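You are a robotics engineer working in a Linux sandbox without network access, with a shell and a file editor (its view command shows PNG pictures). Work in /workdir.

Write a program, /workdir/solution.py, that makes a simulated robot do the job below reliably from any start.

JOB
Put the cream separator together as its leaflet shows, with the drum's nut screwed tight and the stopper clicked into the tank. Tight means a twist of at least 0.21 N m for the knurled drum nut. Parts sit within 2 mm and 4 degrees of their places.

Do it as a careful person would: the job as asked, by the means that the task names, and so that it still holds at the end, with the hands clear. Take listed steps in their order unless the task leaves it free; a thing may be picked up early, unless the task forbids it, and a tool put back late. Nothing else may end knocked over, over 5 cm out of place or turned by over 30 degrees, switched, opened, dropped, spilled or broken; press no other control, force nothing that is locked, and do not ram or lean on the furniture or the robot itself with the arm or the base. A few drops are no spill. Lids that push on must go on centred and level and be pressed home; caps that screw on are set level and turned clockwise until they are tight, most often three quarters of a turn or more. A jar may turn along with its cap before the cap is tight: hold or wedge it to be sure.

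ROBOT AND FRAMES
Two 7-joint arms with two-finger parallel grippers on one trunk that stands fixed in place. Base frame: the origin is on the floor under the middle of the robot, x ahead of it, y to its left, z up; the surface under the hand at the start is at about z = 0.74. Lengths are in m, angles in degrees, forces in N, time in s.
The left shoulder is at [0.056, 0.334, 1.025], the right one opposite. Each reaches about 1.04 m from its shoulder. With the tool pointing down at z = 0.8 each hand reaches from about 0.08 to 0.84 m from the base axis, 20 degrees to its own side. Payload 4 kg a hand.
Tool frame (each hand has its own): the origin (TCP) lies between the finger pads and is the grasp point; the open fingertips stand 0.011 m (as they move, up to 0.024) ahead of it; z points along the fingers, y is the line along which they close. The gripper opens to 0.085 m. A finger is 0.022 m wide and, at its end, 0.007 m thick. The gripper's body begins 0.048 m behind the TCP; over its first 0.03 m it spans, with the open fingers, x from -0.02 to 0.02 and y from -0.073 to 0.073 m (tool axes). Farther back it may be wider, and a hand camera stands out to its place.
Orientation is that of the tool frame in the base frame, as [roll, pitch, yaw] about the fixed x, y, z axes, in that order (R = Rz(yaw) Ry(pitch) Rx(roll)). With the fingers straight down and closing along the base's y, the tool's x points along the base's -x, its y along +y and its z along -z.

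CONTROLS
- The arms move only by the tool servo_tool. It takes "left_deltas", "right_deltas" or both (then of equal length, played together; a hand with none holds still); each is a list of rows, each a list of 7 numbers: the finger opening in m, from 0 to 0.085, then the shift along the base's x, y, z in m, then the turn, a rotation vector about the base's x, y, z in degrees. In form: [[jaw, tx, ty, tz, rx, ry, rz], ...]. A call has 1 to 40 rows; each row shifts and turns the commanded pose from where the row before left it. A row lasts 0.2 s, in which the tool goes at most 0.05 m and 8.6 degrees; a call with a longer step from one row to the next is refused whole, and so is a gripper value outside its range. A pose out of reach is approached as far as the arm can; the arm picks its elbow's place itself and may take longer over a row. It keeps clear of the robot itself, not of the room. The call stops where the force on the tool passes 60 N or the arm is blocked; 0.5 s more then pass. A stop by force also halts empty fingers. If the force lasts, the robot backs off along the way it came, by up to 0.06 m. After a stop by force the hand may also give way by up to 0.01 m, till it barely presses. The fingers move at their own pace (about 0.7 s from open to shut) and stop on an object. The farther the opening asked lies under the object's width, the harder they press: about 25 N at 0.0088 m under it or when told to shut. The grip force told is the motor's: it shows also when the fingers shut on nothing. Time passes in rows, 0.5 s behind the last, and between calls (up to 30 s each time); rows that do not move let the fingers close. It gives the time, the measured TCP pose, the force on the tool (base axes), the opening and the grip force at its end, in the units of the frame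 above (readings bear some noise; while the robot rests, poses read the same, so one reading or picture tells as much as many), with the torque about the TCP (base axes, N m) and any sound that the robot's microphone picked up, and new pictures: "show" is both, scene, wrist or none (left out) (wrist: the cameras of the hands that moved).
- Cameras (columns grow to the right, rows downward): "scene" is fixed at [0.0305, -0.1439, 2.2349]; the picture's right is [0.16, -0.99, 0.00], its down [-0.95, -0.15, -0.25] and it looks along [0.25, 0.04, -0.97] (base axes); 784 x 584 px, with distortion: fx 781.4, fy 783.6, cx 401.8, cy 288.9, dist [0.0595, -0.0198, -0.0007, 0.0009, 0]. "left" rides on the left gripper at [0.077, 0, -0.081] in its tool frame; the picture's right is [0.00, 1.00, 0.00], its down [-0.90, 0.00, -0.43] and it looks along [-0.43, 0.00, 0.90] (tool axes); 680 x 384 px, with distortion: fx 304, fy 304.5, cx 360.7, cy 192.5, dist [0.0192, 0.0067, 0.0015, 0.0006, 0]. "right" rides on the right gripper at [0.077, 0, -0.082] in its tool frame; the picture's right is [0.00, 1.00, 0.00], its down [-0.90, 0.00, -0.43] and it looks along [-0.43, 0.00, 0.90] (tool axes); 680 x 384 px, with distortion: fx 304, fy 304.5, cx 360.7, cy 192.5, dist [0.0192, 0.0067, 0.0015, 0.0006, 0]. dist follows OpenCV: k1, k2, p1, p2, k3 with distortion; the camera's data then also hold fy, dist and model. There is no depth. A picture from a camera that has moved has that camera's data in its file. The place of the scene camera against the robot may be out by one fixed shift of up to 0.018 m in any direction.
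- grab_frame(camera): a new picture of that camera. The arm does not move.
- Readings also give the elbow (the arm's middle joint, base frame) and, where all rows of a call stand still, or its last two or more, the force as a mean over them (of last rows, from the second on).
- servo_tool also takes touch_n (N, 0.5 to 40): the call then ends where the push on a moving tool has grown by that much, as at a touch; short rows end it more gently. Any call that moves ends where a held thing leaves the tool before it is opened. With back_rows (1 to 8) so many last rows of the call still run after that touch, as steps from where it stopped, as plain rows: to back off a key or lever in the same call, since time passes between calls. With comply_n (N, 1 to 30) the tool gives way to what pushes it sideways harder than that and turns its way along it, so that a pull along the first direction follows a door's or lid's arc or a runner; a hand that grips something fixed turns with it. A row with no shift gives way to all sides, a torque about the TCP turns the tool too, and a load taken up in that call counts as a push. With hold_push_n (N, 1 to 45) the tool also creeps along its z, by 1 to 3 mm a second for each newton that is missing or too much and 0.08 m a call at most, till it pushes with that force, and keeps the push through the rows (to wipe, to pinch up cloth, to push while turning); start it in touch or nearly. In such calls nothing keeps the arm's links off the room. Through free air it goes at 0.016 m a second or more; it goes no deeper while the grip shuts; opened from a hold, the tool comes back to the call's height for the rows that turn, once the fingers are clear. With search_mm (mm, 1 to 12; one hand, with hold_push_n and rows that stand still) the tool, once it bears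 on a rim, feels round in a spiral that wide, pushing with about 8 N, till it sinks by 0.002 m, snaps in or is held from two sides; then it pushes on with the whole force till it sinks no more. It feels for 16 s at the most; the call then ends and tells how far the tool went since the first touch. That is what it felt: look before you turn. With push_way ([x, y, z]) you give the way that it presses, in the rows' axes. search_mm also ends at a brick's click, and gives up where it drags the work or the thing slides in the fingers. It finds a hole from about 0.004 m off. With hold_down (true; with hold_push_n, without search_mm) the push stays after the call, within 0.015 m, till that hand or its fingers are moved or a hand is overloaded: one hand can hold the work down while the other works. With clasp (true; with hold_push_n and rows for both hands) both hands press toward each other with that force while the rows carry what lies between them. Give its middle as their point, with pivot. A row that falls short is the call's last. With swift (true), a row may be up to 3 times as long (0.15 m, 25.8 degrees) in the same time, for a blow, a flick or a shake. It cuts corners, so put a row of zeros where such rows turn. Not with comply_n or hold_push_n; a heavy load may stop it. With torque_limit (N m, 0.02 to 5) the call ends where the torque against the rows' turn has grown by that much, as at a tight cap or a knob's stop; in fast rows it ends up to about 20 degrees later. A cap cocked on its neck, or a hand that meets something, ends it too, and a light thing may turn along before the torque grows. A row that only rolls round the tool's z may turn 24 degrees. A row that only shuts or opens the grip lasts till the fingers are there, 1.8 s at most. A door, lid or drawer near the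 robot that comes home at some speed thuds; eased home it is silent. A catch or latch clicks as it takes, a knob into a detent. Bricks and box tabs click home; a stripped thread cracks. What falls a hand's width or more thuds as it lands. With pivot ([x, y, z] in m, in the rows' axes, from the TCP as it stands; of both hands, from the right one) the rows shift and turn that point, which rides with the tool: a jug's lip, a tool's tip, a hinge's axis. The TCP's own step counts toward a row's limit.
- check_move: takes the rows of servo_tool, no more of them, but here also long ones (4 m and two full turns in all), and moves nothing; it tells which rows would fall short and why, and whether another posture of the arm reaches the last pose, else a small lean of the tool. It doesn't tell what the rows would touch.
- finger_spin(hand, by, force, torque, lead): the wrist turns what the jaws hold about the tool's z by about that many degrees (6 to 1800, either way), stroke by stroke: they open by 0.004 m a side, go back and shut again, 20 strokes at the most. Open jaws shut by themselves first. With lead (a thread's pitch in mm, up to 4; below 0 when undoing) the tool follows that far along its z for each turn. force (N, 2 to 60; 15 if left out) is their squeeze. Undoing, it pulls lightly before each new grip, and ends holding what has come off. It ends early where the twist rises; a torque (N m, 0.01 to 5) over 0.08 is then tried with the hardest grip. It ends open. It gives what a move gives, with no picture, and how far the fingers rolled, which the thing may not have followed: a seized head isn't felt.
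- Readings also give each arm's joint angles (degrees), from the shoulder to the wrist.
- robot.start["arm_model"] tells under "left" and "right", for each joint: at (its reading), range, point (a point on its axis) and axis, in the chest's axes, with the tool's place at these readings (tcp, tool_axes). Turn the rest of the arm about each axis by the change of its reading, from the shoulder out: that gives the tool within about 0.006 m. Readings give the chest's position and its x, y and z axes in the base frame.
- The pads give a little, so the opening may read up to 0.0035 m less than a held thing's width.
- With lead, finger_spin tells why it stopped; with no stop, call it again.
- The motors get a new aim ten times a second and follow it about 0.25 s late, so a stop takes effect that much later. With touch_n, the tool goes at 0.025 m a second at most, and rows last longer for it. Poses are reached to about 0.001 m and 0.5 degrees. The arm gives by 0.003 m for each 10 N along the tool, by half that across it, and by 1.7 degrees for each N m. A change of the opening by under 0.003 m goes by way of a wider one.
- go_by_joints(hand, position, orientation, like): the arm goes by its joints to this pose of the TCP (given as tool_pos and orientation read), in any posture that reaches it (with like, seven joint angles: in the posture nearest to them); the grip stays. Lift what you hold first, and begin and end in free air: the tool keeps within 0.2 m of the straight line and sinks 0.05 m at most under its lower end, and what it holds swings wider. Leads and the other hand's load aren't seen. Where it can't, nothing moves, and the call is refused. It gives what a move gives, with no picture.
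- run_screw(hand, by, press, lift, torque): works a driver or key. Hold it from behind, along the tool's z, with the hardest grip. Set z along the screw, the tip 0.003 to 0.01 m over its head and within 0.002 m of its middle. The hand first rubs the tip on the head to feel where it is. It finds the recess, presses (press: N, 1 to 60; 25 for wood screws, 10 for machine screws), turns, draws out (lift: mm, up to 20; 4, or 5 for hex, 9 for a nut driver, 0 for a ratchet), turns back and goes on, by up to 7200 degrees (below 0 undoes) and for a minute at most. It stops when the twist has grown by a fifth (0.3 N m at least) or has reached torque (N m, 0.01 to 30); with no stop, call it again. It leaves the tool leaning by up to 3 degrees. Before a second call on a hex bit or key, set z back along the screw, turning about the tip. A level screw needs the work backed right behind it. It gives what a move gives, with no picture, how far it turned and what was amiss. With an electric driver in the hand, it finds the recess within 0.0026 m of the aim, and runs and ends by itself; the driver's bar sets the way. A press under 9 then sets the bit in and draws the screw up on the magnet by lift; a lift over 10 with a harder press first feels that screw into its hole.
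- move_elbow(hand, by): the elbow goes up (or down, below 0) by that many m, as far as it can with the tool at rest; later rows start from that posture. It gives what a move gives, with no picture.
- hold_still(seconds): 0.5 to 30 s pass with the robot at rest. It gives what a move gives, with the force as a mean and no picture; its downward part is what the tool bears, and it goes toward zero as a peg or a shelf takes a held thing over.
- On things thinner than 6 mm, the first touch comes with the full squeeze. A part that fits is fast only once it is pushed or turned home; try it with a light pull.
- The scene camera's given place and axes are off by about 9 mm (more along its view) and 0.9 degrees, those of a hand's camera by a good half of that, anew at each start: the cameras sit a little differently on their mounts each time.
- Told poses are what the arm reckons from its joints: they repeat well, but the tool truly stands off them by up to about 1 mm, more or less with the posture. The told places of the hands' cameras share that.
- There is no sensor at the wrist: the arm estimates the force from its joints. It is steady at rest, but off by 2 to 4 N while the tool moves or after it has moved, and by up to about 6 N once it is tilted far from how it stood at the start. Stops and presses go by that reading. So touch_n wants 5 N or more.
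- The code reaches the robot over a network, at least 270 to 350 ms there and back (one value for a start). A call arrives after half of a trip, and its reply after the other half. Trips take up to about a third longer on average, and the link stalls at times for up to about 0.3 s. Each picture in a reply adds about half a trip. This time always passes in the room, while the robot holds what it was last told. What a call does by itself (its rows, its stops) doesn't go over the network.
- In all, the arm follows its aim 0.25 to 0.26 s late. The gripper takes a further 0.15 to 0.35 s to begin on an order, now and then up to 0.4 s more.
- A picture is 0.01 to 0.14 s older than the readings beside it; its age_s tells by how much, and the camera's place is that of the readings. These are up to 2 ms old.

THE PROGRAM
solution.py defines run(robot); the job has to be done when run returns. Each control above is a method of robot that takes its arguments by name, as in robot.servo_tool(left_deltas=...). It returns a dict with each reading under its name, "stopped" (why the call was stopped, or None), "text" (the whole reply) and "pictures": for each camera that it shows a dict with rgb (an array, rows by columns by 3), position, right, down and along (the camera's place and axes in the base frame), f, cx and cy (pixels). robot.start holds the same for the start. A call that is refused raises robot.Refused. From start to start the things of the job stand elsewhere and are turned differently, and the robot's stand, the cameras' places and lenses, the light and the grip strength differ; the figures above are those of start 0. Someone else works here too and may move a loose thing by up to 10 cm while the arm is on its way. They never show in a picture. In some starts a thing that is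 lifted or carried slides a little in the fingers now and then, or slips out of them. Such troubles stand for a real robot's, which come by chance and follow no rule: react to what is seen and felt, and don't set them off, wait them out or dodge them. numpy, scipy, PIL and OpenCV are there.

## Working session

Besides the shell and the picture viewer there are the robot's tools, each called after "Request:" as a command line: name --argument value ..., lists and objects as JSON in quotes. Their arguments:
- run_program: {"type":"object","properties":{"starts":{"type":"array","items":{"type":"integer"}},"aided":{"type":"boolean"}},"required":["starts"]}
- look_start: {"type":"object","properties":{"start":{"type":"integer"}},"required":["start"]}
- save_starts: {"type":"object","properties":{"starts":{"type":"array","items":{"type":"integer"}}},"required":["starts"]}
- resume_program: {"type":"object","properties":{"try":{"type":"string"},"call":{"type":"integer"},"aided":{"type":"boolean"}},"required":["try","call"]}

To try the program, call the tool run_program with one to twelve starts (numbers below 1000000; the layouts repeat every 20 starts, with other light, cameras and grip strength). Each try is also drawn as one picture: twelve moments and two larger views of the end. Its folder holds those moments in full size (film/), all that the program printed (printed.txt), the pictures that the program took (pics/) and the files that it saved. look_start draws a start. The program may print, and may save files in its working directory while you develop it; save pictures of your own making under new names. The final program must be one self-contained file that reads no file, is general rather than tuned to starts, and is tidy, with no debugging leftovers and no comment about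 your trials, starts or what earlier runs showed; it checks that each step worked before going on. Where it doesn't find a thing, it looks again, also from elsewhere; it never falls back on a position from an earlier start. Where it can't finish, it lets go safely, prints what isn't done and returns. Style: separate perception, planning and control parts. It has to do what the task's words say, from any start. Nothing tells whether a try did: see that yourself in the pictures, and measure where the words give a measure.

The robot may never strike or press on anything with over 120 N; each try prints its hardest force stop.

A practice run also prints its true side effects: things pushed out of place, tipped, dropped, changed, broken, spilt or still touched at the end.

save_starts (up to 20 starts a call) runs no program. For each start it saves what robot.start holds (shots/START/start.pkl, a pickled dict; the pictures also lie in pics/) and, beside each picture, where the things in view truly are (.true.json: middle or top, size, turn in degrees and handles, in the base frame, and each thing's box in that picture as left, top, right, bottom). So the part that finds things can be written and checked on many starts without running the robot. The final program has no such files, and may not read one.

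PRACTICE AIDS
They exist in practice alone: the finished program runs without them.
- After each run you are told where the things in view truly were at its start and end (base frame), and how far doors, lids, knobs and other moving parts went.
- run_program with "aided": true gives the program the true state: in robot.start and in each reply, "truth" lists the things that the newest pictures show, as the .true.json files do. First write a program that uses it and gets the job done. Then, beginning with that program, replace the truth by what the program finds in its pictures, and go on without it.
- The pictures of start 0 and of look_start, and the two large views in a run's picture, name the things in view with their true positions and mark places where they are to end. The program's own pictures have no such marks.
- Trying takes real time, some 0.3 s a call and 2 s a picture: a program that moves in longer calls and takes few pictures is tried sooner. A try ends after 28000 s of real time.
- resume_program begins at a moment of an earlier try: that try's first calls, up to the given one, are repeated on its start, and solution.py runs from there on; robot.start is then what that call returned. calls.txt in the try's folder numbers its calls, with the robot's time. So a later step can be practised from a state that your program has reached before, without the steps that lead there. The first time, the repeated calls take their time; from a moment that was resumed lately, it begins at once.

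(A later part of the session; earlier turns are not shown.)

```bash
cd /workdir; cat src/70_arm.py src/80_job.py
```

```text
# ----------------------------------------------------------------------------------------------
# Control: one arm
# ----------------------------------------------------------------------------------------------

OPEN = 0.085
TOUCH = 6


class Setback(Exception):
    """A step went wrong in a way that another attempt may mend."""


class Arm:
    """Moves one arm, keeps its readings and its commanded pose, and takes its camera's pictures."""

    def __init__(self, robot, side):
        self.robot, self.side = robot, side
        self.kinematics, self.camera = Kinematics(robot.start, side), Camera()
        self.jaw, self.held, self.axis, self.sounds = OPEN, None, None, []
        self.read(robot.start)
        self.aim = self.pose

    def read(self, reply):
        def value(name):
            return np.array(reply[f"{self.side}_{name}"], float)

        self.reply, self.stopped = reply, reply["stopped"]
        self.pose = Pose(value("tool_pos"), Rotation.from_euler("xyz", value("orientation"), degrees=True).as_matrix())
        self.width, self.q = float(value("gripper_width")), value("joint angles")
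        self.sounds += [line for line in reply["text"].splitlines() if line.startswith("heard")]

    @property
    def load(self):
        """Where the held part is."""
        return carried(self.held, self.pose)

    def view(self):
        return View(self.reply["pictures"][self.side], self.camera, self.pose.p, self.pose.R, self.width)

    def follow(self, poses, **options):
        """Takes the commanded pose through these, a row each; tells whether it got to the end."""
        rows = []
        for pose in poses:
            spin = Rotation.from_matrix(pose.R @ self.aim.R.T).as_rotvec(degrees=True)
            rows.append([float(v) for v in (self.jaw, *(pose.p - self.aim.p), *spin)])
            self.aim = pose
        for first in range(0, len(rows), 40):
            self.read(self.robot.servo_tool(**{f"{self.side}_deltas": rows[first:first + 40]}, **options))
            if self.stopped or "hold_push_n" in options or (first + 40 >= len(rows) and not self.near(self.aim, 0.01)):
                self.aim = self.pose
            if self.stopped:
                return False
        return self.near(poses[-1], 0.01)

    def near(self, goal, distance):
        angle = Rotation.from_matrix(goal.R @ self.pose.R.T).magnitude()
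        return np.linalg.norm(goal.p - self.pose.p) < distance and angle < np.radians(4)

    def rows(self, goal, pace):
        return stretch(self.aim, goal, self.kinematics.sweep(self.q, self.aim, goal), pace)

    def move(self, goal, pace=0.045, **options):
        return self.follow(self.rows(goal, pace), **options)

    def look(self, goal=None, pace=0.045):
        """The view from the goal, or from here."""
        self.follow([*self.rows(goal, pace), goal] if goal else [self.aim], show="wrist")
        return self.view()

    def trim(self, goal):
        """Corrects the commanded pose until the measured one is over or at the goal."""
        for _ in range(3):
            error, twist = goal.p - self.pose.p, goal.R @ self.pose.R.T
            if np.hypot(*error[:2]) < 0.0004 and abs(error[2]) < 0.001 and Rotation.from_matrix(twist).magnitude() < 0.01:
                break
            self.move(Pose(self.aim.p + error, twist @ self.aim.R), pace=0.015)

    def feel(self, shift, pace, force=TOUCH):
        """Moves by the shift until it touches; tells whether it did."""
        return not self.move(self.aim.shifted(shift), pace, touch_n=force)

    def set_jaw(self, opening):
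        self.jaw = opening
        self.follow([self.aim])

    def swing(self, goal):
        """Goes by the joints into the elbow-up posture."""
        self.read(self.robot.go_by_joints(
            hand=self.side, position=goal.p.tolist(), like=self.kinematics.inverse([goal])[0][0].tolist(),
            orientation=Rotation.from_matrix(goal.R).as_euler("xyz", degrees=True).tolist()))
        self.aim = self.pose if self.stopped else goal

    def spin(self, degrees, **options):
        """Turns what is between the fingers, stroke by stroke."""
        self.read(self.robot.finger_spin(hand=self.side, by=degrees, **options))
        self.aim, self.jaw = self.pose, min(OPEN, self.width)


# ----------------------------------------------------------------------------------------------
# Control: the job
# ----------------------------------------------------------------------------------------------

SEARCH_ORDER = (TANK, BLUE, YELLOW, CHAMBER, RING, FLOAT, NUT, STOPPER, HOOD, BASE, PARTING, DISC)
NUT_PITCH, NUT_TWIST = 1.5, 0.33


class Job:
    def __init__(self, robot):
        self.arms = [Arm(robot, side) for side in SIDES]
        self.arm, self.world, self.part = self.arms[0], None, None

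    # Moving about

    def travel(self, goal, look=True):
        """Takes the working arm to the goal by a clear route, and gives the view from there."""
        arm, world = self.arm, self.world
        balls, bodies, pace = hand_balls(max(arm.jaw, arm.width)), world.others(), 0.045
        if arm.held:
            balls, bodies = np.vstack([balls, load_balls(arm.held)]), world.others(self.part)
            pace = 0.025 if arm.held.shape is TANK else 0.035
        bodies += [Body(IDLE_HAND, other.pose.p) for other in self.arms if other is not arm]
        drifted = abs(arm.q[2] - arm.kinematics.swivel) > 30 and not arm.held
        poses = None if drifted else route(arm.kinematics, arm.q, world.room, bodies, balls, arm.aim, goal, pace)
        if not poses:
            arm.swing(arm.aim)
            poses = route(arm.kinematics, arm.q, world.room, bodies, balls, arm.aim, goal, pace)
        if not poses:
            raise Setback("there is no clear way for the hand")
        arrived = arm.follow([*poses, goal], show="wrist") if look else arm.follow(poses)
        self.check_grip()
        if not arrived:
            raise Setback("the hand was stopped on its way")
        return arm.view() if look else None

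    def use(self, arm):
        """Makes this the working arm, with the other one parked."""
        if arm is not self.arm and not parked(self.arm):
            self.travel(parking(self.arm), look=False)
        self.arm = arm

    def check_grip(self):
        arm = self.arm
        if arm.held and not GRIPS[arm.held.shape].holds(arm.width):
            arm.held = None
            raise Setback("it is no longer between the fingers")

    # Looking

    def survey(self):
        """Calibrates both cameras on the housing, and finds the room and the parts."""
        seen = {arm: [arm.view()] for arm in self.arms}
        for views in seen.values():
            learn_table(views[0])
        housing = spot_housing([views[0] for views in seen.values()])
        self.arms[1].swing(parking(self.arms[1]))
        self.arm.swing(overviews(self.arm)[0])
        for arm, views in seen.items():
            for again in (False, True):
                views += [arm.look(pose) for pose in overviews(arm, again)]
                if not housing or housing.match < CLOSE_MATCH:
                    housing = spot_housing(views[1:])
                if housing:
                    views += [arm.look(pose) for pose in housing_views(arm, housing, again)]
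                    housing = calibrate(views, housing)
                if housing and housing.match > GOOD_MATCH:
                    break
            else:
                raise Unfinished("the housing wasn't found")
            arm.axis = housing.p
            views.append(arm.look(parking(arm)))
        views = [view for views in seen.values() for view in views]
        housing = aim_lugs(replace(housing, p=np.mean([arm.axis for arm in self.arms], 0)), views)
        room, loose = Room(views), []
        for shape in SEARCH_ORDER:
            loose += find(shape, views, room.tiles(), [housing, *loose], count=sum(step.shape is shape for step in STEPS))
        self.world = build_world(room, housing, loose)
        for shape in SEARCH_ORDER:
            while sum(body.shape is shape for body in loose) < sum(step.shape is shape for step in STEPS):
                loose.append(self.search_table(shape))

    def look_around(self, target, distance, count):
        """Views of the target from several sides, by the working arm if it reaches."""
        for arm in sorted(self.arms, key=lambda arm: arm is not self.arm):
            poses = views_around(arm, self.world, target, distance, count)
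            if len(poses) > 1:
                self.use(arm)
                arm.jaw = OPEN
                return [self.travel(pose) for pose in poses]
        return []

    def find_in(self, shape, views, tiles):
        others = self.world.others(self.part)
        found = find(shape, views, tiles, others, heights=sorted({TABLE, BOARD, *RESTS.get(shape, ())}))
        return found[0] if found else None

    def search_table(self, shape):
        """Looks the whole table over for a part."""
        for again in (True, False):
            views = []
            for arm in sorted(self.arms, key=lambda arm: arm is not self.arm):
                self.use(arm)
                arm.jaw = OPEN
                for pose in overviews(arm, again):
                    with suppress(Setback):
                        views.append(self.travel(pose))
            if body := self.find_in(shape, views, self.world.room.tiles()):
                return body
        raise Unfinished(f"the {shape.name} wasn't found")

    def search(self, near):
        """Finds the part being worked on again, first about that place."""
        views = self.look_around(at_height(near, TABLE + 0.02), 0.24, 3)
        shape = self.part.shape
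        self.note(self.find_in(shape, views, self.world.room.tiles(near, 0.18)) or self.search_table(shape))

    def note(self, body):
        """Records a new pose of the part being worked on."""
        self.part.p, self.part.R = body.p, body.R

    # Handling one part

    def take(self, planner):
        """Grips and lifts the part, by the plan and for the step that the planner gives for where it lies."""
        body, grip = self.part, GRIPS[self.part.shape]
        for _ in range(4):
            plan = planner()
            self.use(plan.arm)
            arm = self.arm
            arm.jaw = grip.opening
            view = self.travel(carrier(plan.held, body).shifted(HOVER * UP))
            seen = refind(body, [view], self.world.others(body))
            if not seen:
                self.search(body.p)
                continue
            moved = np.linalg.norm(seen.p - body.p) > 0.005
            self.note(seen)
            if not moved:
                break
        else:
            raise Setback("it doesn't stay where it is seen")
        grasp = carrier(plan.held, body)
        arm.trim(grasp.shifted(HOVER * UP))
        if arm.feel((grasp.p[2] - arm.pose.p[2]) * UP, pace=0.005) and arm.pose.p[2] > grasp.p[2] + 0.002:
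            raise Setback("the fingers met something on their way down")
        arm.trim(grasp)
        arm.set_jaw(grip.shut)
        arm.held = plan.held
        self.check_grip()
        arm.move(arm.aim.shifted(HOVER * UP), pace=0.012)
        self.check_grip()
        return plan

    def align(self, target, view):
        """Brings the held part, as the camera shows it in the fingers, to the target."""
        arm = self.arm
        for _ in range(4):
            seen = find_held(arm.load, view, arm.pose.p + GRIPS[target.shape].ahead * arm.pose.R[:, 2])
            if seen.match < CLOSE_MATCH:
                raise Setback("it isn't seen in the fingers")
            arm.held = in_hand(seen, arm.pose)
            goal = carrier(arm.held, target)
            settled = np.linalg.norm(seen.p - target.p) < 0.003 and seen.tilt < 2
            arm.trim(goal)
            if settled:
                return
            view = arm.look()
            self.check_grip()

    def lower(self, target, step, feel_about):
        """Lets the held part down until it bears; tells whether it is deep enough."""
        arm = self.arm

        def height():
            return arm.load.p[2] - target.p[2]

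        def sink():
            arm.feel(-(height() + 0.005) * UP, pace=0.003)

        sink()
        resting = step.slack + 0.005 * (step.shape is BASE)
        if feel_about and height() > resting:
            arm.follow([arm.aim] * 3, hold_push_n=8, search_mm=4, push_way=[0, 0, -1])
            sink()
        if step.shape is BASE and height() < resting:
            for _ in range(round(step.spin / 24)):
                if height() > step.slack:
                    self.twist(24, 6, push=6)
        self.check_grip()
        return height() < step.slack

    def twist(self, degrees, rows, push):
        """Turns the held part clockwise about its axis while pressing it down."""
        arm, load = self.arm, carried(self.arm.held, self.arm.aim)
        poses = [carrier(arm.held, replace(load, R=turn("z", -degrees * (i + 1) / rows) @ load.R)) for i in range(rows)]
        arm.follow(poses, hold_push_n=push, push_way=[0, 0, -1])

    def screw_down(self, target, step):
        """Starts the nut on its thread, then turns it until it is tight."""
        arm = self.arm
        self.twist(step.spin, 19, push=4)
        over = carrier(arm.held, target)
        arm.held = None
        for turns in range(10):
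            arm.spin(360, force=15, torque=NUT_TWIST, lead=NUT_PITCH)
            if arm.stopped and "torque" in arm.stopped:
                return
            arm.move(Pose(over.p + max(0.0025, 0.007 - turns * NUT_PITCH * MM) * UP, arm.aim.R))
        raise Setback("it doesn't get tight")

    def click_in(self):
        """Presses the stopper until it has been heard to snap."""
        for force in (15, 25, 35):
            if any("snap" in sound or "click" in sound for sound in self.arm.sounds):
                return
            self.arm.feel(-0.012 * UP, pace=0.002, force=force)
        print("The stopper is pressed home, but no click was heard.")

    def put(self, target, step):
        """Sets the held part at the target and lets go."""
        arm = self.arm
        over = replace(target, p=at_height(target.p, TABLE + step.clear))
        for attempt in range(4):
            self.align(over, self.travel(carrier(arm.held, over)))
            arm.sounds.clear()
            if self.lower(target, step, feel_about=attempt > 0):
                break
            arm.move(arm.aim.shifted((over.p[2] - arm.load.p[2]) * UP), pace=0.015)
        else:
            raise Setback("it doesn't go down to its place")
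        if step.screwed:
            self.screw_down(target, step)
        if step.shape is STOPPER and step in STEPS:
            self.click_in()
        self.note(target)
        arm.held = None
        arm.set_jaw(GRIPS[step.shape].opening)

    def check_set_down(self, target):
        """Draws the hand back and looks whether the part is at its target."""
        arm, others = self.arm, self.world.others(self.part)
        views = [arm.look(arm.aim.shifted(HOVER * UP), pace=0.02)]
        seen = find_set_down(target, views, others)
        if not (in_place(seen, target) and shows_lines(seen, views, others)):
            views += self.look_around(target.world(target.shape.height * UP), 0.12, 2)
            seen = find_set_down(target, views, others)
        if seen.match > CLOSE_MATCH:
            self.note(seen)
        if not in_place(seen, target):
            raise Setback("it isn't seen in its place")

    def move_part(self, body, planner):
        """Takes the part where the planner says, with further attempts after setbacks."""
        self.part = body
        for _ in range(5):
            try:
                plan = self.take(planner)
                on_stack = plan.step in STEPS
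                target = replace(plan.target, p=at_height(self.arm.axis, plan.target.p[2])) if on_stack else plan.target
                self.put(target, plan.step)
                self.check_set_down(target)
                return plan
            except Setback as setback:
                print(f"{body.shape.name}: {setback}; trying again")
                self.recover()
        raise Unfinished(f"the {body.shape.name} couldn't be put in its place")

    def recover(self):
        """Frees the hand and finds the part again."""
        where = self.arm.pose.p
        self.let_go()
        self.search(where)

    def let_go(self):
        """Puts a held part back where it was taken, and lifts the open hand clear."""
        arm = self.arm
        if arm.held:
            with suppress(Setback):
                self.travel(carrier(arm.held, self.part).shifted(HOVER * UP), look=False)
            arm.feel(-(arm.pose.p[2] - TABLE) * UP, pace=0.004)
            arm.held = None
        if self.part:
            arm.set_jaw(GRIPS[self.part.shape].opening)
            arm.move(arm.aim.shifted(HOVER * UP), pace=0.02)

    # The steps

    def make_room(self, body):
        """Sets a part aside if its step would be hard or barred from where it lies."""
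        def planner():
            if plan := set_aside(self.arms, self.world, body):
                return plan
            raise Unfinished(f"there is no way to take the {body.shape.name}")

        cost = hardship(self.arms, self.world, body)
        if cost == np.inf or (cost > HARD and set_aside(self.arms, self.world, body)):
            self.move_part(body, planner)

    def do_step(self, step):
        world = self.world
        body = next(body for body in world.loose if body.shape is step.shape)
        if step.shape is BLUE:
            for other in [other for other in world.loose if other.shape in (FLOAT, STOPPER)]:
                self.make_room(other)

        def planner():
            plan = choose(self.arms, world, body, seat_of(step, world.stack[0]), step)
            if not plan or plan.cost > HARD:
                plan = set_aside(self.arms, world, body) or plan
            if not plan:
                raise Unfinished(f"there is no way to take the {body.shape.name}")
            return plan

        for _ in range(3):
            if self.move_part(body, planner).step is step:
                world.loose.remove(body)
                world.stack.append(seat_of(step, world.stack[0]))
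                return
        raise Unfinished(f"the {body.shape.name} can't be brought to its place")

    def finish(self):
        self.part = None
        with suppress(Setback):
            self.travel(parking(self.arm), look=False)


def run(robot):
    job = Job(robot)
    try:
        job.survey()
        for step in STEPS:
            job.do_step(step)
    except (Unfinished, Setback, robot.Refused) as reason:
        done = len(job.world.stack) - 1 if job.world else 0
        print(f"Stopped: {reason}. Not done: {', '.join(step.shape.name for step in STEPS[done:])}.")
        job.let_go()
    if job.world:
        job.finish()
```

```bash
cd /workdir; cat src/40_find.py src/42_scan.py src/44_track.py
```

```text
# ----------------------------------------------------------------------------------------------
# Perception: finding things
# ----------------------------------------------------------------------------------------------

TILE = 0.06


def learn_table(view):
    """Takes the camera's hue of the table from the brown that the view shows on it."""
    points = grid(0.25, 0.01) + [0.5, 0, TABLE]
    hue = view.hue.reshape(-1, 2)[view.spots(points[view.sees(points)])]
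    for reach in (0.15, 0.08):
        near = np.linalg.norm(hue - view.camera.table_hue, axis=1) < reach
        if near.sum() > 50:
            view.camera.table_hue = np.median(hue[near], 0)
    view.update()


def paint_scores(body, views, shifts, others=()):
    """For each shift of the body, the share of its surface that shows its paint."""
    total, count = np.zeros(len(shifts)), np.full(len(shifts), 20.0)
    for view in views:
        points = body.world(body.shape.skin)
        spots = view.spots(points[uncovered(points, view, [body, *others])], shifts)
        total += view.paint[body.shape.paint].take(spots).sum(1)
        count += view.free.take(spots).sum(1)
    return total / count


def calibrate(views, housing):
    """Sets the mount of the views' camera so that they agree on the housing, which is returned."""
    camera = views[0].camera
    showing = [view for view in views if view.sees(housing.world(HOUSING.skin)).mean() > 0.6]
    spread = np.r_[0.02, 0.02, np.full(3, 6 * MM), np.radians(np.full(3, 0.6))]
    for half_width in (0.03, 0.008, 0.002):
        sightings = []
        for view in showing:
            alone = best_shift(housing, [view], grid(half_width, half_width / 14, half_width * np.linspace(-0.7, 0.7, 9)))
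            alone = fit(alone, [view], (0.005, 0.005, 0.005, 0, 0, 0), reaches=(2, 2), lines=False)
            if alone.match > 0.25:
                sightings += sight(alone, [view], 1.5, lines=False)
        if len(sightings) < 3:
            return None
        weights = np.concatenate([s.weights for s in sightings])
        for scale in (30, 8, 2, 0.7):
            def errors(step):
                moved = replace(housing, p=housing.p + np.r_[step[:2], 0])
                return np.concatenate([s.errors(moved, camera.mount + step[2:]) for s in sightings])

            step = robust_step(errors, weights, -np.r_[0, 0, camera.mount], spread, scale)
            housing, camera.mount = replace(housing, p=housing.p + np.r_[step[:2], 0]), camera.mount + step[2:]
        for view in views:
            view.update()
    return fit(housing, showing, (0.002, 0.002, 0, 0, 0, 0), reaches=(2,), lines=False)


def aim_lugs(housing, views):
    """Turns the housing to where the views show its two lugs, the front one toward the robot."""
    views = nearest_views(views, housing.world(HOUSING.skin))
    turned = [fit(replace(housing, R=turn("z", yaw)), views, (0, 0, 0, 0, 0, 4), reaches=(4, 2)) for yaw in range(-60, 61, 5)]
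    return fit(max(turned, key=lambda body: body.match), views, (0, 0, 0, 0, 0, 2))


def spot_housing(views):
    """A first, rough place of the housing from any one of the views, or None."""
    best = None
    for view, centre in product(views, grid(0.36, 3 * TILE) + [0.55, 0, TABLE]):
        body, shifts = Body(HOUSING, centre), grid(1.5 * TILE, 0.01)
        blue = shifts[paint_scores(body, [view], shifts) > 0.45]
        if len(blue):
            shifts = np.unique(np.round((blue[:, None] + grid(0.0025, 0.0025, (-0.008, 0, 0.008))) / 0.0025).reshape(-1, 3), axis=0)
            found = best_shift(body, [view], shifts * 0.0025)
            best = found if best is None or found.match > best.match else best
    return best and Body(HOUSING, at_height(best.p, TABLE), match=best.match)



class Room:
    """The bare table, the walls at its back and right, and the leaflet, as the views show them."""
    CELL = 0.005
    LEAFLET_WIDTH, LEAFLET_HEIGHT, LEAFLET_DEPTH, LEAFLET_SLOPE = 0.42, 0.27, 0.2, 60

    def __init__(self, views):
        cells = grid(0.65, self.CELL) + [0.65, 0, TABLE]
        count = round(np.sqrt(len(cells)))
        votes = sum(view.shows("wood", cells).astype(int) for view in views)
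        self.corner, self.map = cells[0], (votes > 1).reshape(count, count)
        x, y = cells[::count, 0], cells[:count, 1]
        self.right = y[np.argmax(self.map[(x > 0.42) & (x < 0.9)].mean(0) > 0.15)]
        self.back = x[::-1][np.argmax(self.map[::-1, (y > self.right) & (y < self.right + 0.3)].mean(1) > 0.15)]
        self.leaflet_p, self.leaflet_R = self.find_leaflet()

    def bare(self, points):
        index = np.clip(np.round((points - self.corner) / self.CELL).astype(int), 0, len(self.map) - 1)
        return self.map[index[..., 0], index[..., 1]]

    def free(self, bodies):
        """Counts the table under and just behind these bodies as bare."""
        cells = grid(0.65, self.CELL) + [0.65, 0, TABLE + 0.015]
        for body in bodies:
            covered = (level_distance(cells, body.p) < body.shape.radius + 0.02) | (body_gap(body, cells) < 0.02)
            self.map |= covered.reshape(self.map.shape)

    def find_leaflet(self):
        """The middle and axes of its foot: a covered strip with bare table before it and at its ends."""
        half = self.LEAFLET_WIDTH / 2
        inside = np.array(list(product((0.008, 0.05, 0.1), np.linspace(0.008 - half, half - 0.008, 15), [0])))
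        outside = np.array([*product([-0.008], np.linspace(-half, half, 30), [0]),
                            *product((0.0, 0.01, 0.02, 0.03), (-half - 0.02, half + 0.02), [0])])
        feet = grid(0.25, self.CELL) + [self.back - 0.27, 0.15, TABLE]
        turns = [turn("z", yaw) for yaw in range(-30, 31, 3)]
        scores = np.array([self.bare(feet[:, None] + outside @ R.T).mean(1) - self.bare(feet[:, None] + inside @ R.T).mean(1)
                           for R in turns])
        which, where = np.unravel_index(scores.argmax(), scores.shape)
        return feet[where], turns[which]

    def gap(self, points):
        """How far the points are from the walls and the leaflet."""
        deep, aside, high = np.moveaxis((points - self.leaflet_p) @ self.leaflet_R, -1, 0)
        slope = np.radians(self.LEAFLET_SLOPE)
        out = np.array([high * np.cos(slope) - deep * np.sin(slope), deep - self.LEAFLET_DEPTH,
                        np.abs(aside) - self.LEAFLET_WIDTH / 2, high - self.LEAFLET_HEIGHT])
        leaflet = np.hypot(np.maximum(out[[0, 1, 3]].max(0), 0), np.maximum(out[2], 0)) + np.minimum(out.max(0), 0)
        return np.minimum(leaflet, np.minimum(points[..., 1] - self.right, self.back - points[..., 0]))

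    def tiles(self, centre=(0.6, 0), half_width=0.6):
        """Middles of the squares around the centre where a part may stand."""
        tiles = grid(half_width, TILE) + at_height(centre, TABLE)
        return tiles[(self.gap(tiles) > -TILE / 2) & (tiles[:, 0] > 0.22) & (tiles[:, 1] < 0.62)]


BOARD, RAILS, PEGS = TABLE + 0.0095, TABLE + 0.0195, TABLE + 0.0245
RESTS = {BASE: (BOARD, TABLE), HOOD: (BOARD, TABLE), RING: (RAILS,), DISC: (PEGS,), PARTING: (PEGS,)}
GOOD_MATCH, CLOSE_MATCH = 0.58, 0.42


def nearest_views(views, points, count=6):
    """The views that show the points best."""
    shares = [view.sees(points).mean() for view in views]
    ranked = sorted((np.linalg.norm(view.eye - points.mean(0)) / share, i)
                    for i, (view, share) in enumerate(zip(views, shares)) if share > 0)
    return [views[i] for _, i in ranked[:count]]


def scan(shape, views, tiles, heights, others):
    """Places in the tiles where the views show the shape's paint and edges, the likeliest first."""
    found, middle = [], np.mean(heights)
    for tile in tiles:
        body, shifts = Body(shape, at_height(tile, middle)), grid(TILE / 2, 0.005)
        apart = [max(shape.radius, o.shape.radius) + 0.5 * min(shape.radius, o.shape.radius) for o in others]
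        shifts = shifts[(level_distance(tile + shifts[:, None], np.array([o.p for o in others])) > apart).all(1)]
        around = tile + grid(TILE / 2 + shape.radius, 0.004, (middle - TABLE + shape.skin[:, 2].mean(),))
        near = nearest_views(views, tile + grid(TILE / 2, TILE / 2, (shape.height,)), 5)
        if len(shifts) and sum(view.shows(shape.paint, around).sum() > 15 for view in near) > len(near) / 2:
            shifts = shifts[paint_scores(body, near, shifts, others) > 0.48]
            if len(shifts):
                shifts = (shifts[:, None] + grid(0.0017, 0.0017, heights - middle)).reshape(-1, 3)
                found.append(best_shift(body, near, shifts, others))
    found.sort(key=lambda body: -body.match)
    return [body for i, body in enumerate(found) if all(level_distance(body.p, b.p) > shape.radius for b in found[:i])]


def aim_channel(spout, views, others):
    """Turns a spout to where the views show its channel."""
    floor = np.array(list(product(np.linspace(0.075, 0.125, 6), (-0.005, 0.005), [0.012])))
    yaws = np.arange(0, 360, 2.0)
    points = np.array([spout.p + floor @ (turn("z", yaw) @ spout.R).T for yaw in yaws]).reshape(-1, 3)
    hits, count = np.zeros(len(points)), np.full(len(points), 0.5)
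    for view in views:
        seen = view.sees(points) & uncovered(points, view, [spout, *others])
        hits, count = hits + (seen & view.shows(spout.shape.paint, points)), count + seen
    for other in others:
        hits[level_distance(points, other.p) < other.shape.radius] = 0
    scores = hits.reshape(len(yaws), -1).sum(1) / count.reshape(len(yaws), -1).sum(1)
    scores = sum(np.roll(scores, k) for k in range(-2, 3))
    return replace(spout, R=turn("z", yaws[scores.argmax()]) @ spout.R)


def settle(body, views, others):
    """The body fitted closely; one that fits badly may lean on the board's edge."""
    views = nearest_views(views, body.world(body.shape.skin))
    if body.shape.lines.size:
        body = aim_channel(body, views, others)
    best = fit(body, views, (0.004, 0.004, 0, 0, 0, 4 * bool(body.shape.lines.size)), others)
    if body.shape in (BASE, HOOD) and len(views) > 1:
        middle = at_height(body.p, (TABLE + BOARD) / 2)
        leaning = [best_shift(Body(body.shape, middle, rotvec_matrix(np.radians(9) * heading(way))), views,
                              grid(0.014, 0.002), others) for way in np.arange(0, 360, 30.0)]
        leaning = fit(max(leaning, key=lambda b: b.match), views, (0.004, 0.004, 0.003, 4, 4, 0), others)
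        if leaning.tilt > 2.5 and leaning.match > best.match:
            return leaning
    return best


def find(shape, views, tiles, others, heights=None, count=1):
    """Up to `count` bodies of that shape in the tiles."""
    rough = scan(shape, views, tiles, np.array(heights or RESTS.get(shape, [TABLE])), others)
    found = [settle(body, views, others) for body in rough[:count + 3] if body.match > 0.25]
    if shape is PARTING:
        found = [body for body in found if body.match > 0.85 * settle(Body(DISC, body.p), views, others).match]
    return sorted((body for body in found if body.match > GOOD_MATCH), key=lambda body: -body.match)[:count]


def refind(body, views, others):
    """The body fitted anew near where it was, or None if the views don't show it there."""
    near = best_shift(body, views, grid(0.012, 0.001), others)
    near = fit(near, views, (0.002, 0.002, 0.0003, 0, 0, 3 * bool(body.shape.lines.size)), others)
    return near if near.match > CLOSE_MATCH else None


def fit_freely(body, views, others):
    return fit(body, views, (0.002, 0.002, 0.002, 2, 2, 3 * bool(body.shape.lines.size)), others, reaches=(5, 4, 3, 2, 2))


def find_held(expected, view, pads):
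    """A held body's pose; it may have slid along the pads, or swung about their middle."""
    near = fit_freely(expected, [view], ())
    slides = grid(0.014, 0.001)[:, [0, 2, 1]] @ view.tool_R.T
    swings = rotvec_matrix(np.radians(np.arange(-36, 37, 4.0))[:, None] * view.tool_R[:, 1])
    far = max((best_shift(Body(expected.shape, pads + R @ (expected.p - pads), R @ expected.R), [view], slides)
               for R in swings), key=lambda body: body.match)
    far = fit_freely(far, [view], ())
    return far if far.match > near.match + 0.05 else near


def find_set_down(target, views, others):
    """A body's pose near its target, where it may have come to rest too high or askew."""
    near = fit_freely(target, views, others)
    leans = [np.eye(3), *rotvec_matrix(np.radians(6) * heading(np.arange(0, 360, 45.0)))]
    far = max((best_shift(replace(target, R=R @ target.R), views, grid(0.005, 0.001, np.arange(0, 0.013, 0.001)), others)
               for R in leans), key=lambda body: body.match)
    far = fit_freely(far, views, others)
    return far if far.match > near.match + 0.05 else near


def in_place(body, target):
    off = body.world(UP * body.shape.height / 2) - target.world(UP * body.shape.height / 2)
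    askew = abs(wrap(body.yaw - target.yaw)) if body.shape.lines.size else 0
    return body.match > CLOSE_MATCH and np.hypot(*off[:2]) < 0.0025 and abs(off[2]) < 0.0025 and max(body.tilt, askew) < 3


def shows_lines(body, views, others):
    """Whether the views show enough of the body's straight edges to tell how it is turned."""
    if not body.shape.lines.size:
        return True
    points = body.world(np.vstack([along(*line, 0.005)[0] for line in body.shape.lines]))
    return any((view.sees(points) & uncovered(points, view, [body, *others])).mean() > 0.35 for view in views)
```

```bash
cd /workdir; cat src/50_kin.py src/55_world.py src/60_plan.py src/65_views.py
```

```text
# ----------------------------------------------------------------------------------------------
# Planning: the arm
# ----------------------------------------------------------------------------------------------

WRIST_BACK = 0.309


@dataclass(eq=False)
class Pose:
    p: np.ndarray
    R: np.ndarray

    def shifted(self, by):
        return Pose(self.p + by, self.R)

    def lifted_to(self, z):
        return Pose(at_height(self.p, z), self.R)


def tool_axes(yaw, lean=0.0):
    """The tool pointing down, turned by yaw; a lean swings the wrist to the camera's side."""
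    return turn("z", yaw) @ turn("y", -lean) @ DOWN


def split_turn(R):
    """A tool orientation as its yaw and the rotation vector of what lean is left."""
    quaternion = Rotation.from_matrix(R @ DOWN).as_quat()
    yaw = np.degrees(2 * np.arctan2(quaternion[2], quaternion[3]))
    return yaw, Rotation.from_matrix(turn("z", -yaw) @ R @ DOWN).as_rotvec()


class Kinematics:
    """One arm's model; all methods work on many postures at once."""

    def __init__(self, start, side):
        model = start["arm_model"][side]
        chest, axes = np.array(start["chest position"]), np.array(start["chest axes"])
        self.zero = np.array(model["at"])
        self.low, self.high = np.array(model["range"]).T
        self.points = chest + np.array(model["point"]) @ axes
        self.axes = unit(np.array(model["axis"]) @ axes)
        self.tcp = chest + np.array(model["tcp"]) @ axes
        self.tool = Rotation.from_matrix((np.array(model["tool_axes"]) @ axes).T).as_matrix()
        self.shoulder, self.sense = self.points[1], np.sign(self.axes[0, 2])
        self.swivel = {"left": 0.0, "right": 20.0}[side]

    def forward(self, q):
        """The TCP, the tool's axes, and each joint's point and axis."""
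        q = np.atleast_2d(q)
        turns = rotvec_matrix(np.radians(q - self.zero)[:, :, None] * self.axes)
        R, t = np.tile(np.eye(3), (len(q), 1, 1)), np.zeros((len(q), 3))
        points, axes = [], []
        for j in range(7):
            points.append(R @ self.points[j] + t)
            axes.append(R @ self.axes[j])
            R = R @ turns[:, j]
            t = points[-1] - R @ self.points[j]
        return R @ self.tcp + t, R @ self.tool, np.stack(points, 1), np.stack(axes, 1)

    def approach(self, q, p, R, joints, rounds):
        """Moves these joints, as little as may be, toward the poses; gives the angles and their margin."""
        q = np.array(q, float)
        for _ in range(rounds):
            tcp, tool, points, axes = self.forward(q)
            error = np.hstack([p - tcp, 0.3 * Rotation.from_matrix(R @ tool.transpose(0, 2, 1)).as_rotvec()])
            J = np.concatenate([np.cross(axes, tcp[:, None] - points), 0.3 * axes], 2)[:, joints]
            step = np.linalg.solve(J @ J.transpose(0, 2, 1) + 1e-4 * np.eye(len(joints)), J @ error[:, :, None])[:, :, 0]
            q[:, joints] += np.degrees(step * np.minimum(1, 0.4 / (np.abs(step).max(1, keepdims=True) + 1e-9)))
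            q[:, 3] = np.maximum(q[:, 3], 3.0)
        return q, np.abs(error).max(1) < 5e-4

    def margin(self, q):
        return np.minimum(q - self.low, self.high - q).min(-1)

    def inverse(self, poses):
        """Joint angles with the elbow up, and how far they are from their limits (below 0: out of reach)."""
        p, R = np.array([pose.p for pose in poses]), np.array([pose.R for pose in poses])
        q = np.tile([0.0, 30.0, self.swivel, 80.0, 0.0, 70.0, 0.0], (len(p), 1))
        q[:, 0] = self.sense * azimuth(p - WRIST_BACK * R[:, :, 2] - self.shoulder) + self.swivel * 0.7
        q[:, 6] = self.sense * wrap(azimuth(R[:, :, 1]) - azimuth(self.forward(q)[1][:, :, 1]))
        q, reached = self.approach(q, p, R, [0, 1, 3, 4, 5, 6], 14)
        q[:, 6] = wrap(q[:, 6])
        return q, np.where(reached, self.margin(q), -1.0)

    def follows(self, q, poses, room):
        """Whether the arm, moving its joints least, gets through the poses with its elbow off the walls."""
        q = np.atleast_2d(q)
        for pose in poses:
            q, reached = self.approach(q, pose.p[None], pose.R[None], list(range(7)), 4)
            if not reached[0] or self.margin(q)[0] < 2 or q[0, 3] < 12 or room.gap(self.forward(q)[2][0, 3]) < 0.055:
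                return False
        return True

    def sweep(self, q, start, goal):
        """The turn about the vertical from start to goal, the way round that the wrist can go."""
        change = self.inverse([goal])[0][0] - q
        likely = self.sense * (change[0] + change[6] - 0.7 * change[2])
        return likely + wrap(split_turn(goal.R)[0] - split_turn(start.R)[0] - likely)


def between(start, goal, sweep, shares):
    """Poses on the straight way; what the hand holds turns about the vertical only, if it does in all."""
    (yaw, lean), end_lean = split_turn(start.R), split_turn(goal.R)[1]
    return [Pose(start.p + s * (goal.p - start.p),
                 turn("z", yaw + s * sweep) @ rotvec_matrix(lean + s * (end_lean - lean)) @ DOWN) for s in shares]



# ----------------------------------------------------------------------------------------------
# Planning: what is in the way
# ----------------------------------------------------------------------------------------------

IDLE_HAND = Shape("idle hand", "black", [(0, 450), (100, 450), (100, 60), (55, -20), (0, -20)])
PAD_BALLS = 12


def in_hand(body, pose):
    """The body in the frame of a tool at that pose."""
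    return replace(body, p=(body.p - pose.p) @ pose.R, R=pose.R.T @ body.R)


def carried(held, pose):
    """Where a held body is with the tool at that pose."""
    return replace(held, p=pose.p + pose.R @ held.p, R=pose.R @ held.R)


def carrier(held, body):
    """The tool pose that puts a held body at this one's pose."""
    R = body.R @ held.R.T
    return Pose(body.p - R @ held.p, R)


def hand_balls(jaw):
    """Balls (x, y, z, radius in the tool frame) that cover the hand; those of the pads come first."""
    half, tip = jaw / 2, finger_tip(jaw)
    pads = [(x, s * (half + 0.004), tip - z, 0.006) for x in (-0.005, 0.005) for s in (-1, 1) for z in (0.006, 0.017, 0.028)]
    links = [(0, s * (half + y), tip - z, 0.014) for s in (-1, 1) for y, z in ((0.008, 0.044), (0.019, 0.056))]
    palm = [(0, y * max(0.03, half + 0.011), -0.069, 0.021) for y in (-1, -0.5, 0, 0.5, 1)]
    wrist = [(0, -0.015, -0.1, 0.04), (0, 0.015, -0.1, 0.04), *((0, 0, -z, 0.05) for z in (0.14, 0.18, 0.22, 0.26, 0.31))]
    cameras = [(0.083, 0, -0.094, 0.026), (0.05, 0, -0.11, 0.025), *((0.06, y, -0.17, 0.03) for y in (-0.022, 0.022))]
    return np.array(pads + links + palm + wrist + cameras)


def load_balls(held):
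    """Small balls, in the tool frame, on the outside of a held body."""
    shape = held.shape
    ways = heading(np.linspace(0, 360, max(8, int(shape.radius / 0.003)), endpoint=False))
    outer = [(r, z) for r, z in shape.section if r >= shape.section[shape.section[:, 1] <= z + MM, 0].max() - MM]
    points = [[(0, 0, 0)], *(r * ways + z * UP for r, z in outer)]
    points += [low + box_corners((0, 0, 0), (1, 1, 1)) * (high - low) * [share, 1, 1]
               for low, high in shape.blocks for share in (0.33, 0.66, 1)]
    return np.pad(held.world(np.vstack(points)), ((0, 0), (0, 1)))


def body_gap(body, points):
    """How far the points are from the body; below 0 inside it."""
    shape, local = body.shape, body.local(points)
    offset = np.stack([np.hypot(local[:, 0], local[:, 1]), local[:, 2]], -1)[:, None] - shape.section
    share = np.clip((offset * shape.sides).sum(-1) / (shape.sides ** 2).sum(-1), 0, 1)
    gap = np.linalg.norm(offset - share[..., None] * shape.sides, axis=-1).min(1)
    crossed = ((offset[..., 1] > 0) != (offset[..., 1] > shape.sides[:, 1])) & ((offset * shape.normals).sum(-1) * shape.sides[:, 1] > 0)
    gap = np.where(crossed.sum(1) % 2, -gap, gap)
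    for low, high in shape.blocks:
        out = np.maximum(low - local, local - high)
        gap = np.minimum(gap, np.linalg.norm(np.maximum(out, 0), axis=1) + np.minimum(out.max(1), 0))
    return gap


def clearance(poses, balls, bodies, room=None):
    """For each tool pose, the least gap (0.05 m at most) between the balls and the bodies or the room."""
    R, p = np.array([pose.R for pose in poses]), np.array([pose.p for pose in poses])
    points = (balls[:, :3] @ R.transpose(0, 2, 1) + p[:, None]).reshape(-1, 3)
    radii = np.tile(balls[:, 3], len(poses))
    gaps = np.minimum(0.05, room.gap(points) - radii) if room else np.full(len(points), 0.05)
    for body in bodies:
        span = max([body.shape.radius, *body.shape.blocks[:, 1, 0]]) + 0.05 + radii
        near = (level_distance(points, body.p) < span) & (points[:, 2] < body.p[2] + body.shape.height + 0.05 + radii)
        gaps[near] = np.minimum(gaps[near], body_gap(body, points[near]) - radii[near])
    return gaps.reshape(len(poses), -1).min(1)


@dataclass
class World:
    """The room, the stack from the housing up, the loose parts, the board's middle and the nearest x sure to be table."""
    room: Room
    stack: list
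    loose: list
    board: np.ndarray
    front: float

    def others(self, body=None):
        return [other for other in self.stack + self.loose if other is not body]


def build_world(room, housing, loose):
    room.free([housing, *loose])
    board = np.mean([body.p for body in loose if body.shape in (DISC, PARTING, RING)], 0)
    return World(room, [housing], loose, board, min(body.p[0] for body in loose))


# ----------------------------------------------------------------------------------------------
# Planning: grips, steps and routes
# ----------------------------------------------------------------------------------------------

class Unfinished(Exception):
    """The job can't be taken further."""


@dataclass
class Grip:
    """How a part is taken, in m. With a `wall`, its wall at that radius is pinched; else the whole of it."""
    height: float
    ahead: float
    lowest: float
    opening: float
    shut: float
    width: float
    leans: tuple
    wall: float = 0.0

    def holds(self, width):
        return -min(0.003, 0.6 * self.width) < width - self.width < 0.004


SLIGHT = (0, -10, 10, -18, 18)
WIDE = (0, -15, 15, -25, 25, -35, 35)
WIDEST = (*WIDE, -45, 45, -55)
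# The pads touch `height` above the foot and `ahead` of the TCP; the fingertips stay above `lowest`.
GRIPS = {
    BASE: Grip(0.071, 0.005, 0.04, 0.042, 0.0, 0.0156, SLIGHT),
    RING: Grip(0.0025, 0.0105, -0.007, 0.085, 0.066, 0.0718, SLIGHT),
    DISC: Grip(0.001, 0.013, -0.008, 0.075, 0.052, 0.0562, SLIGHT),
    PARTING: Grip(0.025, 0.015, 0.014, 0.046, 0.0, 0.0239, SLIGHT),
    HOOD: Grip(0.0495, 0.0145, 0.038, 0.058, 0.0, 0.0331, SLIGHT),
    NUT: Grip(0.0075, 0.018, 0.0015, 0.05, 0.0, 0.0285, SLIGHT),
    BLUE: Grip(0.034, 0.016, 0.0245, 0.02, 0.0, 0.0049, WIDE, wall=0.06),
    YELLOW: Grip(0.033, 0.013, 0.018, 0.02, 0.0, 0.0049, WIDE, wall=0.06),
    CHAMBER: Grip(0.031, 0.013, 0.016, 0.02, 0.0, 0.0049, WIDE, wall=0.06),
    FLOAT: Grip(0.021, 0.017, 0.0135, 0.034, 0.0, 0.0141, WIDEST),
    TANK: Grip(0.081, 0.005, 0.055, 0.024, 0.0, 0.0019, WIDE, wall=0.0885),
    STOPPER: Grip(0.107, 0.006, 0.07, 0.045, 0.0, 0.0198, WIDEST),
}


@dataclass(eq=False)
class Step:
    """Where a part goes, as heights of its foot above the table: at its seat, and clear of the stack.

    It may be let go `slack` above the seat; `yaw` counts from the housing's, and `spin` is a clockwise turn at the seat.
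    """
    shape: Shape
    seat: float
    clear: float
    slack: float = 0.003
    yaw: float = None
    spin: float = 0.0
    screwed: bool = False


STEPS = [
    Step(BASE, 0.075, 0.115, slack=0.004, spin=120),
    Step(RING, 0.0887, 0.178, slack=0.017),
    *(Step(DISC, 0.096 + 0.0035 * i, 0.176, slack=max(0.004, 0.009 - 0.0035 * i)) for i in range(5)),
    Step(PARTING, 0.1135, 0.176),
    Step(HOOD, 0.094, 0.178),
    Step(NUT, 0.151, 0.18, slack=0.011, spin=150, screwed=True),
    Step(BLUE, 0.088, 0.178, yaw=135),
    Step(YELLOW, 0.123, 0.178, yaw=225),
    Step(CHAMBER, 0.161, 0.188),
    Step(FLOAT, 0.172, 0.222),
    Step(TANK, 0.197, 0.224),
    Step(STOPPER, 0.208, 0.312),
]
HOVER = 0.06
HARD = 4.0
YAWS = np.arange(0, 360, 15.0)
LEVELS = (0.93, 0.99, 1.05, 1.11, 1.17)


def seat_of(step, housing):
    return Body(step.shape, at_height(housing.p, TABLE + step.seat), turn("z", housing.yaw + (step.yaw or 0)))


def hold(body, yaw, lean, side):
    """The body in the frame of a tool that grips it at this yaw and lean from its own axes."""
    grip, R = GRIPS[body.shape], tool_axes(yaw, lean)
    lowest = grip.lowest if body.p[2] > BOARD + 0.004 else max(grip.lowest, 0.0003)
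    dip = (finger_tip(grip.width) - grip.ahead) * -R[2, 2] + 0.011 * abs(R[2, 0])
    contact = side * grip.wall * R[:, 1] + max(grip.height, lowest + dip) * UP
    return in_hand(Body(body.shape, np.zeros(3)), Pose(contact - grip.ahead * R[:, 2], R))


def fingers_fit(body, held):
    """The fingers must miss a spout's channel and the rails under the ring, which run along y."""
    if body.shape is RING:
        return abs((body.R @ held.R.T)[0, 1]) > 0.97
    return not body.shape.blocks.size or held.R[:, 0] @ unit(held.p * [0, 1, 0]) > -0.75


@dataclass
class Plan:
    """The arm that moves a part, the part's pose in its hand, and where and by which step the part goes."""
    arm: object
    held: Body
    target: Body
    step: Step
    cost: float


def strain(arm, room, poses, balls, bodies):
    """What each pose costs (inf where it can't be taken), and the wrist's roll in it."""
    q, margin = arm.kinematics.inverse(poses)
    margin = np.minimum(margin, q[:, 3] - 10)
    gap = np.minimum(clearance(poses, balls, bodies, room), room.gap(arm.kinematics.forward(q)[2][:, 3]) - 0.06)
    cost = 4 * np.maximum(0, 1 - gap / 0.025) ** 2 + 3 * np.maximum(0, 1 - margin / 32) ** 2
    return np.where((gap > 0.001) & (margin > 5), cost, np.inf), q[:, 6]


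def station_costs(arm, room, holds, places, bodies, close):
    """The cost of each hold through these places of the body; it may come near the `close` bodies."""
    balls = hand_balls(GRIPS[places[0].shape].opening)
    costs, rolls = [], []
    for place in places:
        poses = [carrier(held, place) for held in holds]
        cost, roll = strain(arm, room, poses, balls, bodies)
        costs.append(np.where(clearance(poses, balls[PAD_BALLS:], [place, *close]) > -0.004, cost, np.inf))
        rolls.append(roll)
    return np.where(np.ptp(rolls, axis=0) < 180, np.max(costs, 0), np.inf), rolls[0]


def plans(arms, world, body, target, step):
    """The ways to take the body and put it at the target, the best first."""
    grip, found = GRIPS[body.shape], []
    kinds = list(product((0,) if step.screwed else grip.leans, (-1, 1) if grip.wall else (1,)))
    holds = [hold(body, yaw, lean, side) for lean, side in kinds for yaw in YAWS]
    fitting = np.where([fingers_fit(body, held) for held in holds], 0, np.inf)
    lifts = [replace(body, p=body.p + z * UP) for z in (0, HOVER / 2, HOVER)]
    lowest = replace(target, p=target.p + step.slack * UP)
    drops = [lowest, replace(target, p=at_height(target.p, TABLE + step.clear))]
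    drops += [replace(lowest, R=turn("z", -share * step.spin) @ target.R) for share in (0.5, 1) if step.spin]
    close = world.stack if level_distance(target.p, world.stack[0].p) < 0.01 else []
    for arm in arms:
        idle = [Body(IDLE_HAND, parking(other).p) for other in arms if other is not arm]
        start = [other for other in world.others(body) if level_distance(other.p, body.p) < 0.02]
        take, take_roll = station_costs(arm, world.room, holds, lifts,
                                        [b for b in world.others(body) + idle if b not in start], start)
        put, put_roll = station_costs(arm, world.room, holds, drops,
                                      [b for b in world.others(body) + idle if b not in close], close)
        take += fitting + np.abs(take_roll - arm.q[6]) / 400 + 0.7 * parked(arm)
        take += np.repeat([abs(lean) / 25 for lean, _ in kinds], len(YAWS))
        for i in np.flatnonzero(np.isfinite(take)):
            same_kind = np.arange(len(YAWS)) + i - i % len(YAWS) if step.yaw is None else np.array([i])
            costs = put[same_kind] + np.abs(put_roll[same_kind] - take_roll[i]) / 200
            if np.isfinite(costs.min()):
                spun = YAWS[same_kind[costs.argmin()] % len(YAWS)] - YAWS[i % len(YAWS)]
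                turned = replace(target, R=turn("z", spun) @ target.R)
                found.append(Plan(arm, holds[i], turned, step, take[i] + costs.min()))
    return sorted(found, key=lambda plan: plan.cost)


def parking(arm):
    side = -arm.kinematics.sense
    return Pose(np.array([0.38, 0.36 if side > 0 else -0.31, 1.1]), tool_axes(side * 100))


def parked(arm):
    return np.linalg.norm(arm.aim.p - parking(arm).p) < 0.01


def stretch(start, goal, sweep, pace):
    """Poses from start to goal, eased in and out, at most `pace` and 8 degrees apart."""
    angle = np.hypot(sweep, np.degrees(np.linalg.norm(split_turn(goal.R)[1] - split_turn(start.R)[1])))
    count = int(np.ceil(max(np.linalg.norm(goal.p - start.p) / pace, angle / 8.0, 0.5)))
    steps = np.ones(count) if count < 2 else np.r_[0.5, np.ones(count - 1), 0.5]
    return between(start, goal, sweep, np.cumsum(steps) / count)


def route(kinematics, q, room, bodies, balls, start, goal, pace):
    """The shortest way from start to goal that keeps clear and that the arm can follow, or None.

    It rises from the start, crosses over, by a hub to one side if need be, and sinks to the goal.
    """
    sweep = kinematics.sweep(q, start, goal)
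    margin = min(0.02, 0.8 * clearance([start, goal], balls, bodies, room).min() - 0.002)

    def usable(poses):
        good = (kinematics.inverse(poses)[1] > 2) & (clearance(poses, balls, bodies, room) >= margin)
        return [pose for pose, ok in zip(poses, good) if ok]

    def leg(a, b, step):
        return stretch(a, b, 0.0 if a.R is b.R else sweep, step)

    @cache
    def clear(a, b):
        return clearance(leg(a, b, 0.015), balls, bodies, room).min() >= margin

    rises, sinks = ([end, *usable([end.lifted_to(max(z, end.p[2] + 0.03)) for z in LEVELS])] for end in (start, goal))
    hubs = usable([Pose(at_height((start.p + goal.p) / 2 + shift, z), R)
                   for shift, z, R in product(grid(0.14, 0.14), LEVELS, (start.R, goal.R))])
    ways = [list(dict.fromkeys([start, a, *hub, b, goal]))
            for a, b, hub in product(rises, sinks, [[], *([hub] for hub in hubs)])]
    ways.sort(key=lambda way: sum(np.linalg.norm(b.p - a.p) + 0.04 for a, b in zip(way, way[1:])))
    for way in islice((way for way in ways if all(clear(a, b) for a, b in zip(way, way[1:]))), 25):
        poses = [pose for a, b in zip(way, way[1:]) for pose in leg(a, b, pace)]
        if kinematics.follows(q, poses, room):
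            return poses
    return None


def choose(arms, world, body, target, step):
    """The best plan whose carry has a route, or None."""
    for plan in plans(arms, world, body, target, step)[:12]:
        start = carrier(plan.held, body).shifted(HOVER * UP)
        goal = carrier(plan.held, plan.target).shifted((TABLE + step.clear - target.p[2]) * UP)
        balls = np.vstack([hand_balls(GRIPS[body.shape].width), load_balls(plan.held)])
        kinematics = plan.arm.kinematics
        if route(kinematics, kinematics.inverse([start])[0][0], world.room, world.others(body), balls, start, goal, 0.045):
            return plan
    return None


def world_at(world, index):
    """The world as it will be when the step of that index begins."""
    stack, loose = list(world.stack), list(world.loose)
    for step in STEPS[len(stack) - 1:index]:
        loose.remove(next(body for body in loose if body.shape is step.shape))
        stack.append(seat_of(step, stack[0]))
    return replace(world, stack=stack, loose=loose)


def hardship(arms, world, body):
    """What the body's step will cost from where it lies; inf if the stack will then hit or cover it."""
    index = next(i for i, step in enumerate(STEPS) if step.shape is body.shape and i >= len(world.stack) - 1)
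    later = world_at(world, index)
    outside = load_balls(body)[:, :3]
    if any(body_gap(part, outside).min() < 0.008 for part in later.stack[len(world.stack):]):
        return np.inf
    plan = choose(arms, later, body, seat_of(STEPS[index], later.stack[0]), STEPS[index])
    return plan.cost if plan else np.inf


def set_aside(arms, world, body):
    """A plan that puts the body on free table, from where its own step is easy; or None."""
    shape, room = body.shape, world.room
    spots = grid(0.3, 0.02) + [0.6, -0.16, TABLE]
    spots = spots[(spots[:, 0] > world.front + 0.01) & (level_distance(spots, world.board) > 0.24 + shape.radius)]
    spots = spots[room.bare(spots[:, None] + grid(shape.radius + 0.01, 0.01)).all(1)]
    space = np.min([room.gap(spots + 0.02 * UP), level_distance(spots, world.stack[0].p) - 0.12,
                    *(body_gap(other, spots + 0.015 * UP) for other in world.others(body))], 0) - shape.radius
    merit = np.minimum(space, 0.08) - 0.1 * level_distance(spots, np.array([0.5, -0.24, 0]))
    step = Step(shape, 0.0, 0.04, yaw=0.0 if shape.blocks.size else None)
    for spot in spots[space > 0.025][np.argsort(-merit[space > 0.025])][:12:3]:
        for yaw in (225, 270, 180, 315, 135, 0, 90, 45) if shape.blocks.size else (0,):
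            target = Body(shape, spot, turn("z", yaw))
            after = replace(world, loose=[target if other is body else other for other in world.loose])
            outside = load_balls(target)[:, :3] + 0.005 * UP
            if min(room.gap(outside).min(), *(body_gap(other, outside).min() for other in world.others(body))) > 0.015:
                plan = choose(arms, world, body, target, step)
                if plan and hardship(arms, after, target) < HARD:
                    return plan
    return None


def facing(target, shoulder, yaw, distance, lean):
    """A pose that points at the target from that distance, leaning toward the shoulder."""
    R = rotvec_matrix(np.radians(lean) * unit(np.cross(UP, shoulder - target))) @ tool_axes(yaw)
    return Pose(target - distance * R[:, 2], R)


def overviews(arm, again=False):
    """High poses from which the arm's camera sees its half of the table."""
    side = -arm.kinematics.sense
    places = [(0.36, 0.27, 25, 0), (0.6, 0.25, 20, 10), (0.48, 0.22, 90, 0)]
    if again:
        places = [(0.36, 0.15, 60, 0), (0.58, 0.14, 15, 15), (0.56, 0.28, 60, 10), (0.42, 0.28, 140, 0), (0.42, 0.2, 230, 0)]
    return [Pose(np.array([x, side * y, 1.08]), tool_axes(side * yaw, lean)) for x, y, yaw, lean in places]


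def housing_views(arm, housing, again=False):
    """Poses all round the housing, at two distances."""
    rim, side = housing.world(HOUSING.height * UP), -arm.kinematics.sense
    return [facing(rim, arm.kinematics.shoulder, side * (yaw + 20 * again), distance, lean)
            for yaw, distance, lean in ((20, 0.2, 15), (105, 0.12, 10), (190, 0.19, 15), (265, 0.12, 10))]


def views_around(arm, world, target, distance, count):
    """Poses that show the target from different sides, in a short order of travel."""
    poses = [facing(target, arm.kinematics.shoulder, yaw, distance, lean) for yaw in YAWS for lean in (5, 18, 30, 42)]
    costs, rolls = strain(arm, world.room, poses, hand_balls(OPEN), world.others())
    costs = costs + np.abs(rolls - arm.q[6]) / 200 + [np.arccos(-pose.R[2, 2]) for pose in poses]
    chosen = []
    for i in np.argsort(costs):
        if costs[i] < HARD and len(chosen) < count and all(abs(rolls[i] - rolls[j]) > 70 for j in chosen):
            chosen.append(i)
    return [poses[i] for i in sorted(chosen, key=lambda i: rolls[i] * np.sign(np.mean(rolls[chosen]) - arm.q[6]))]
```

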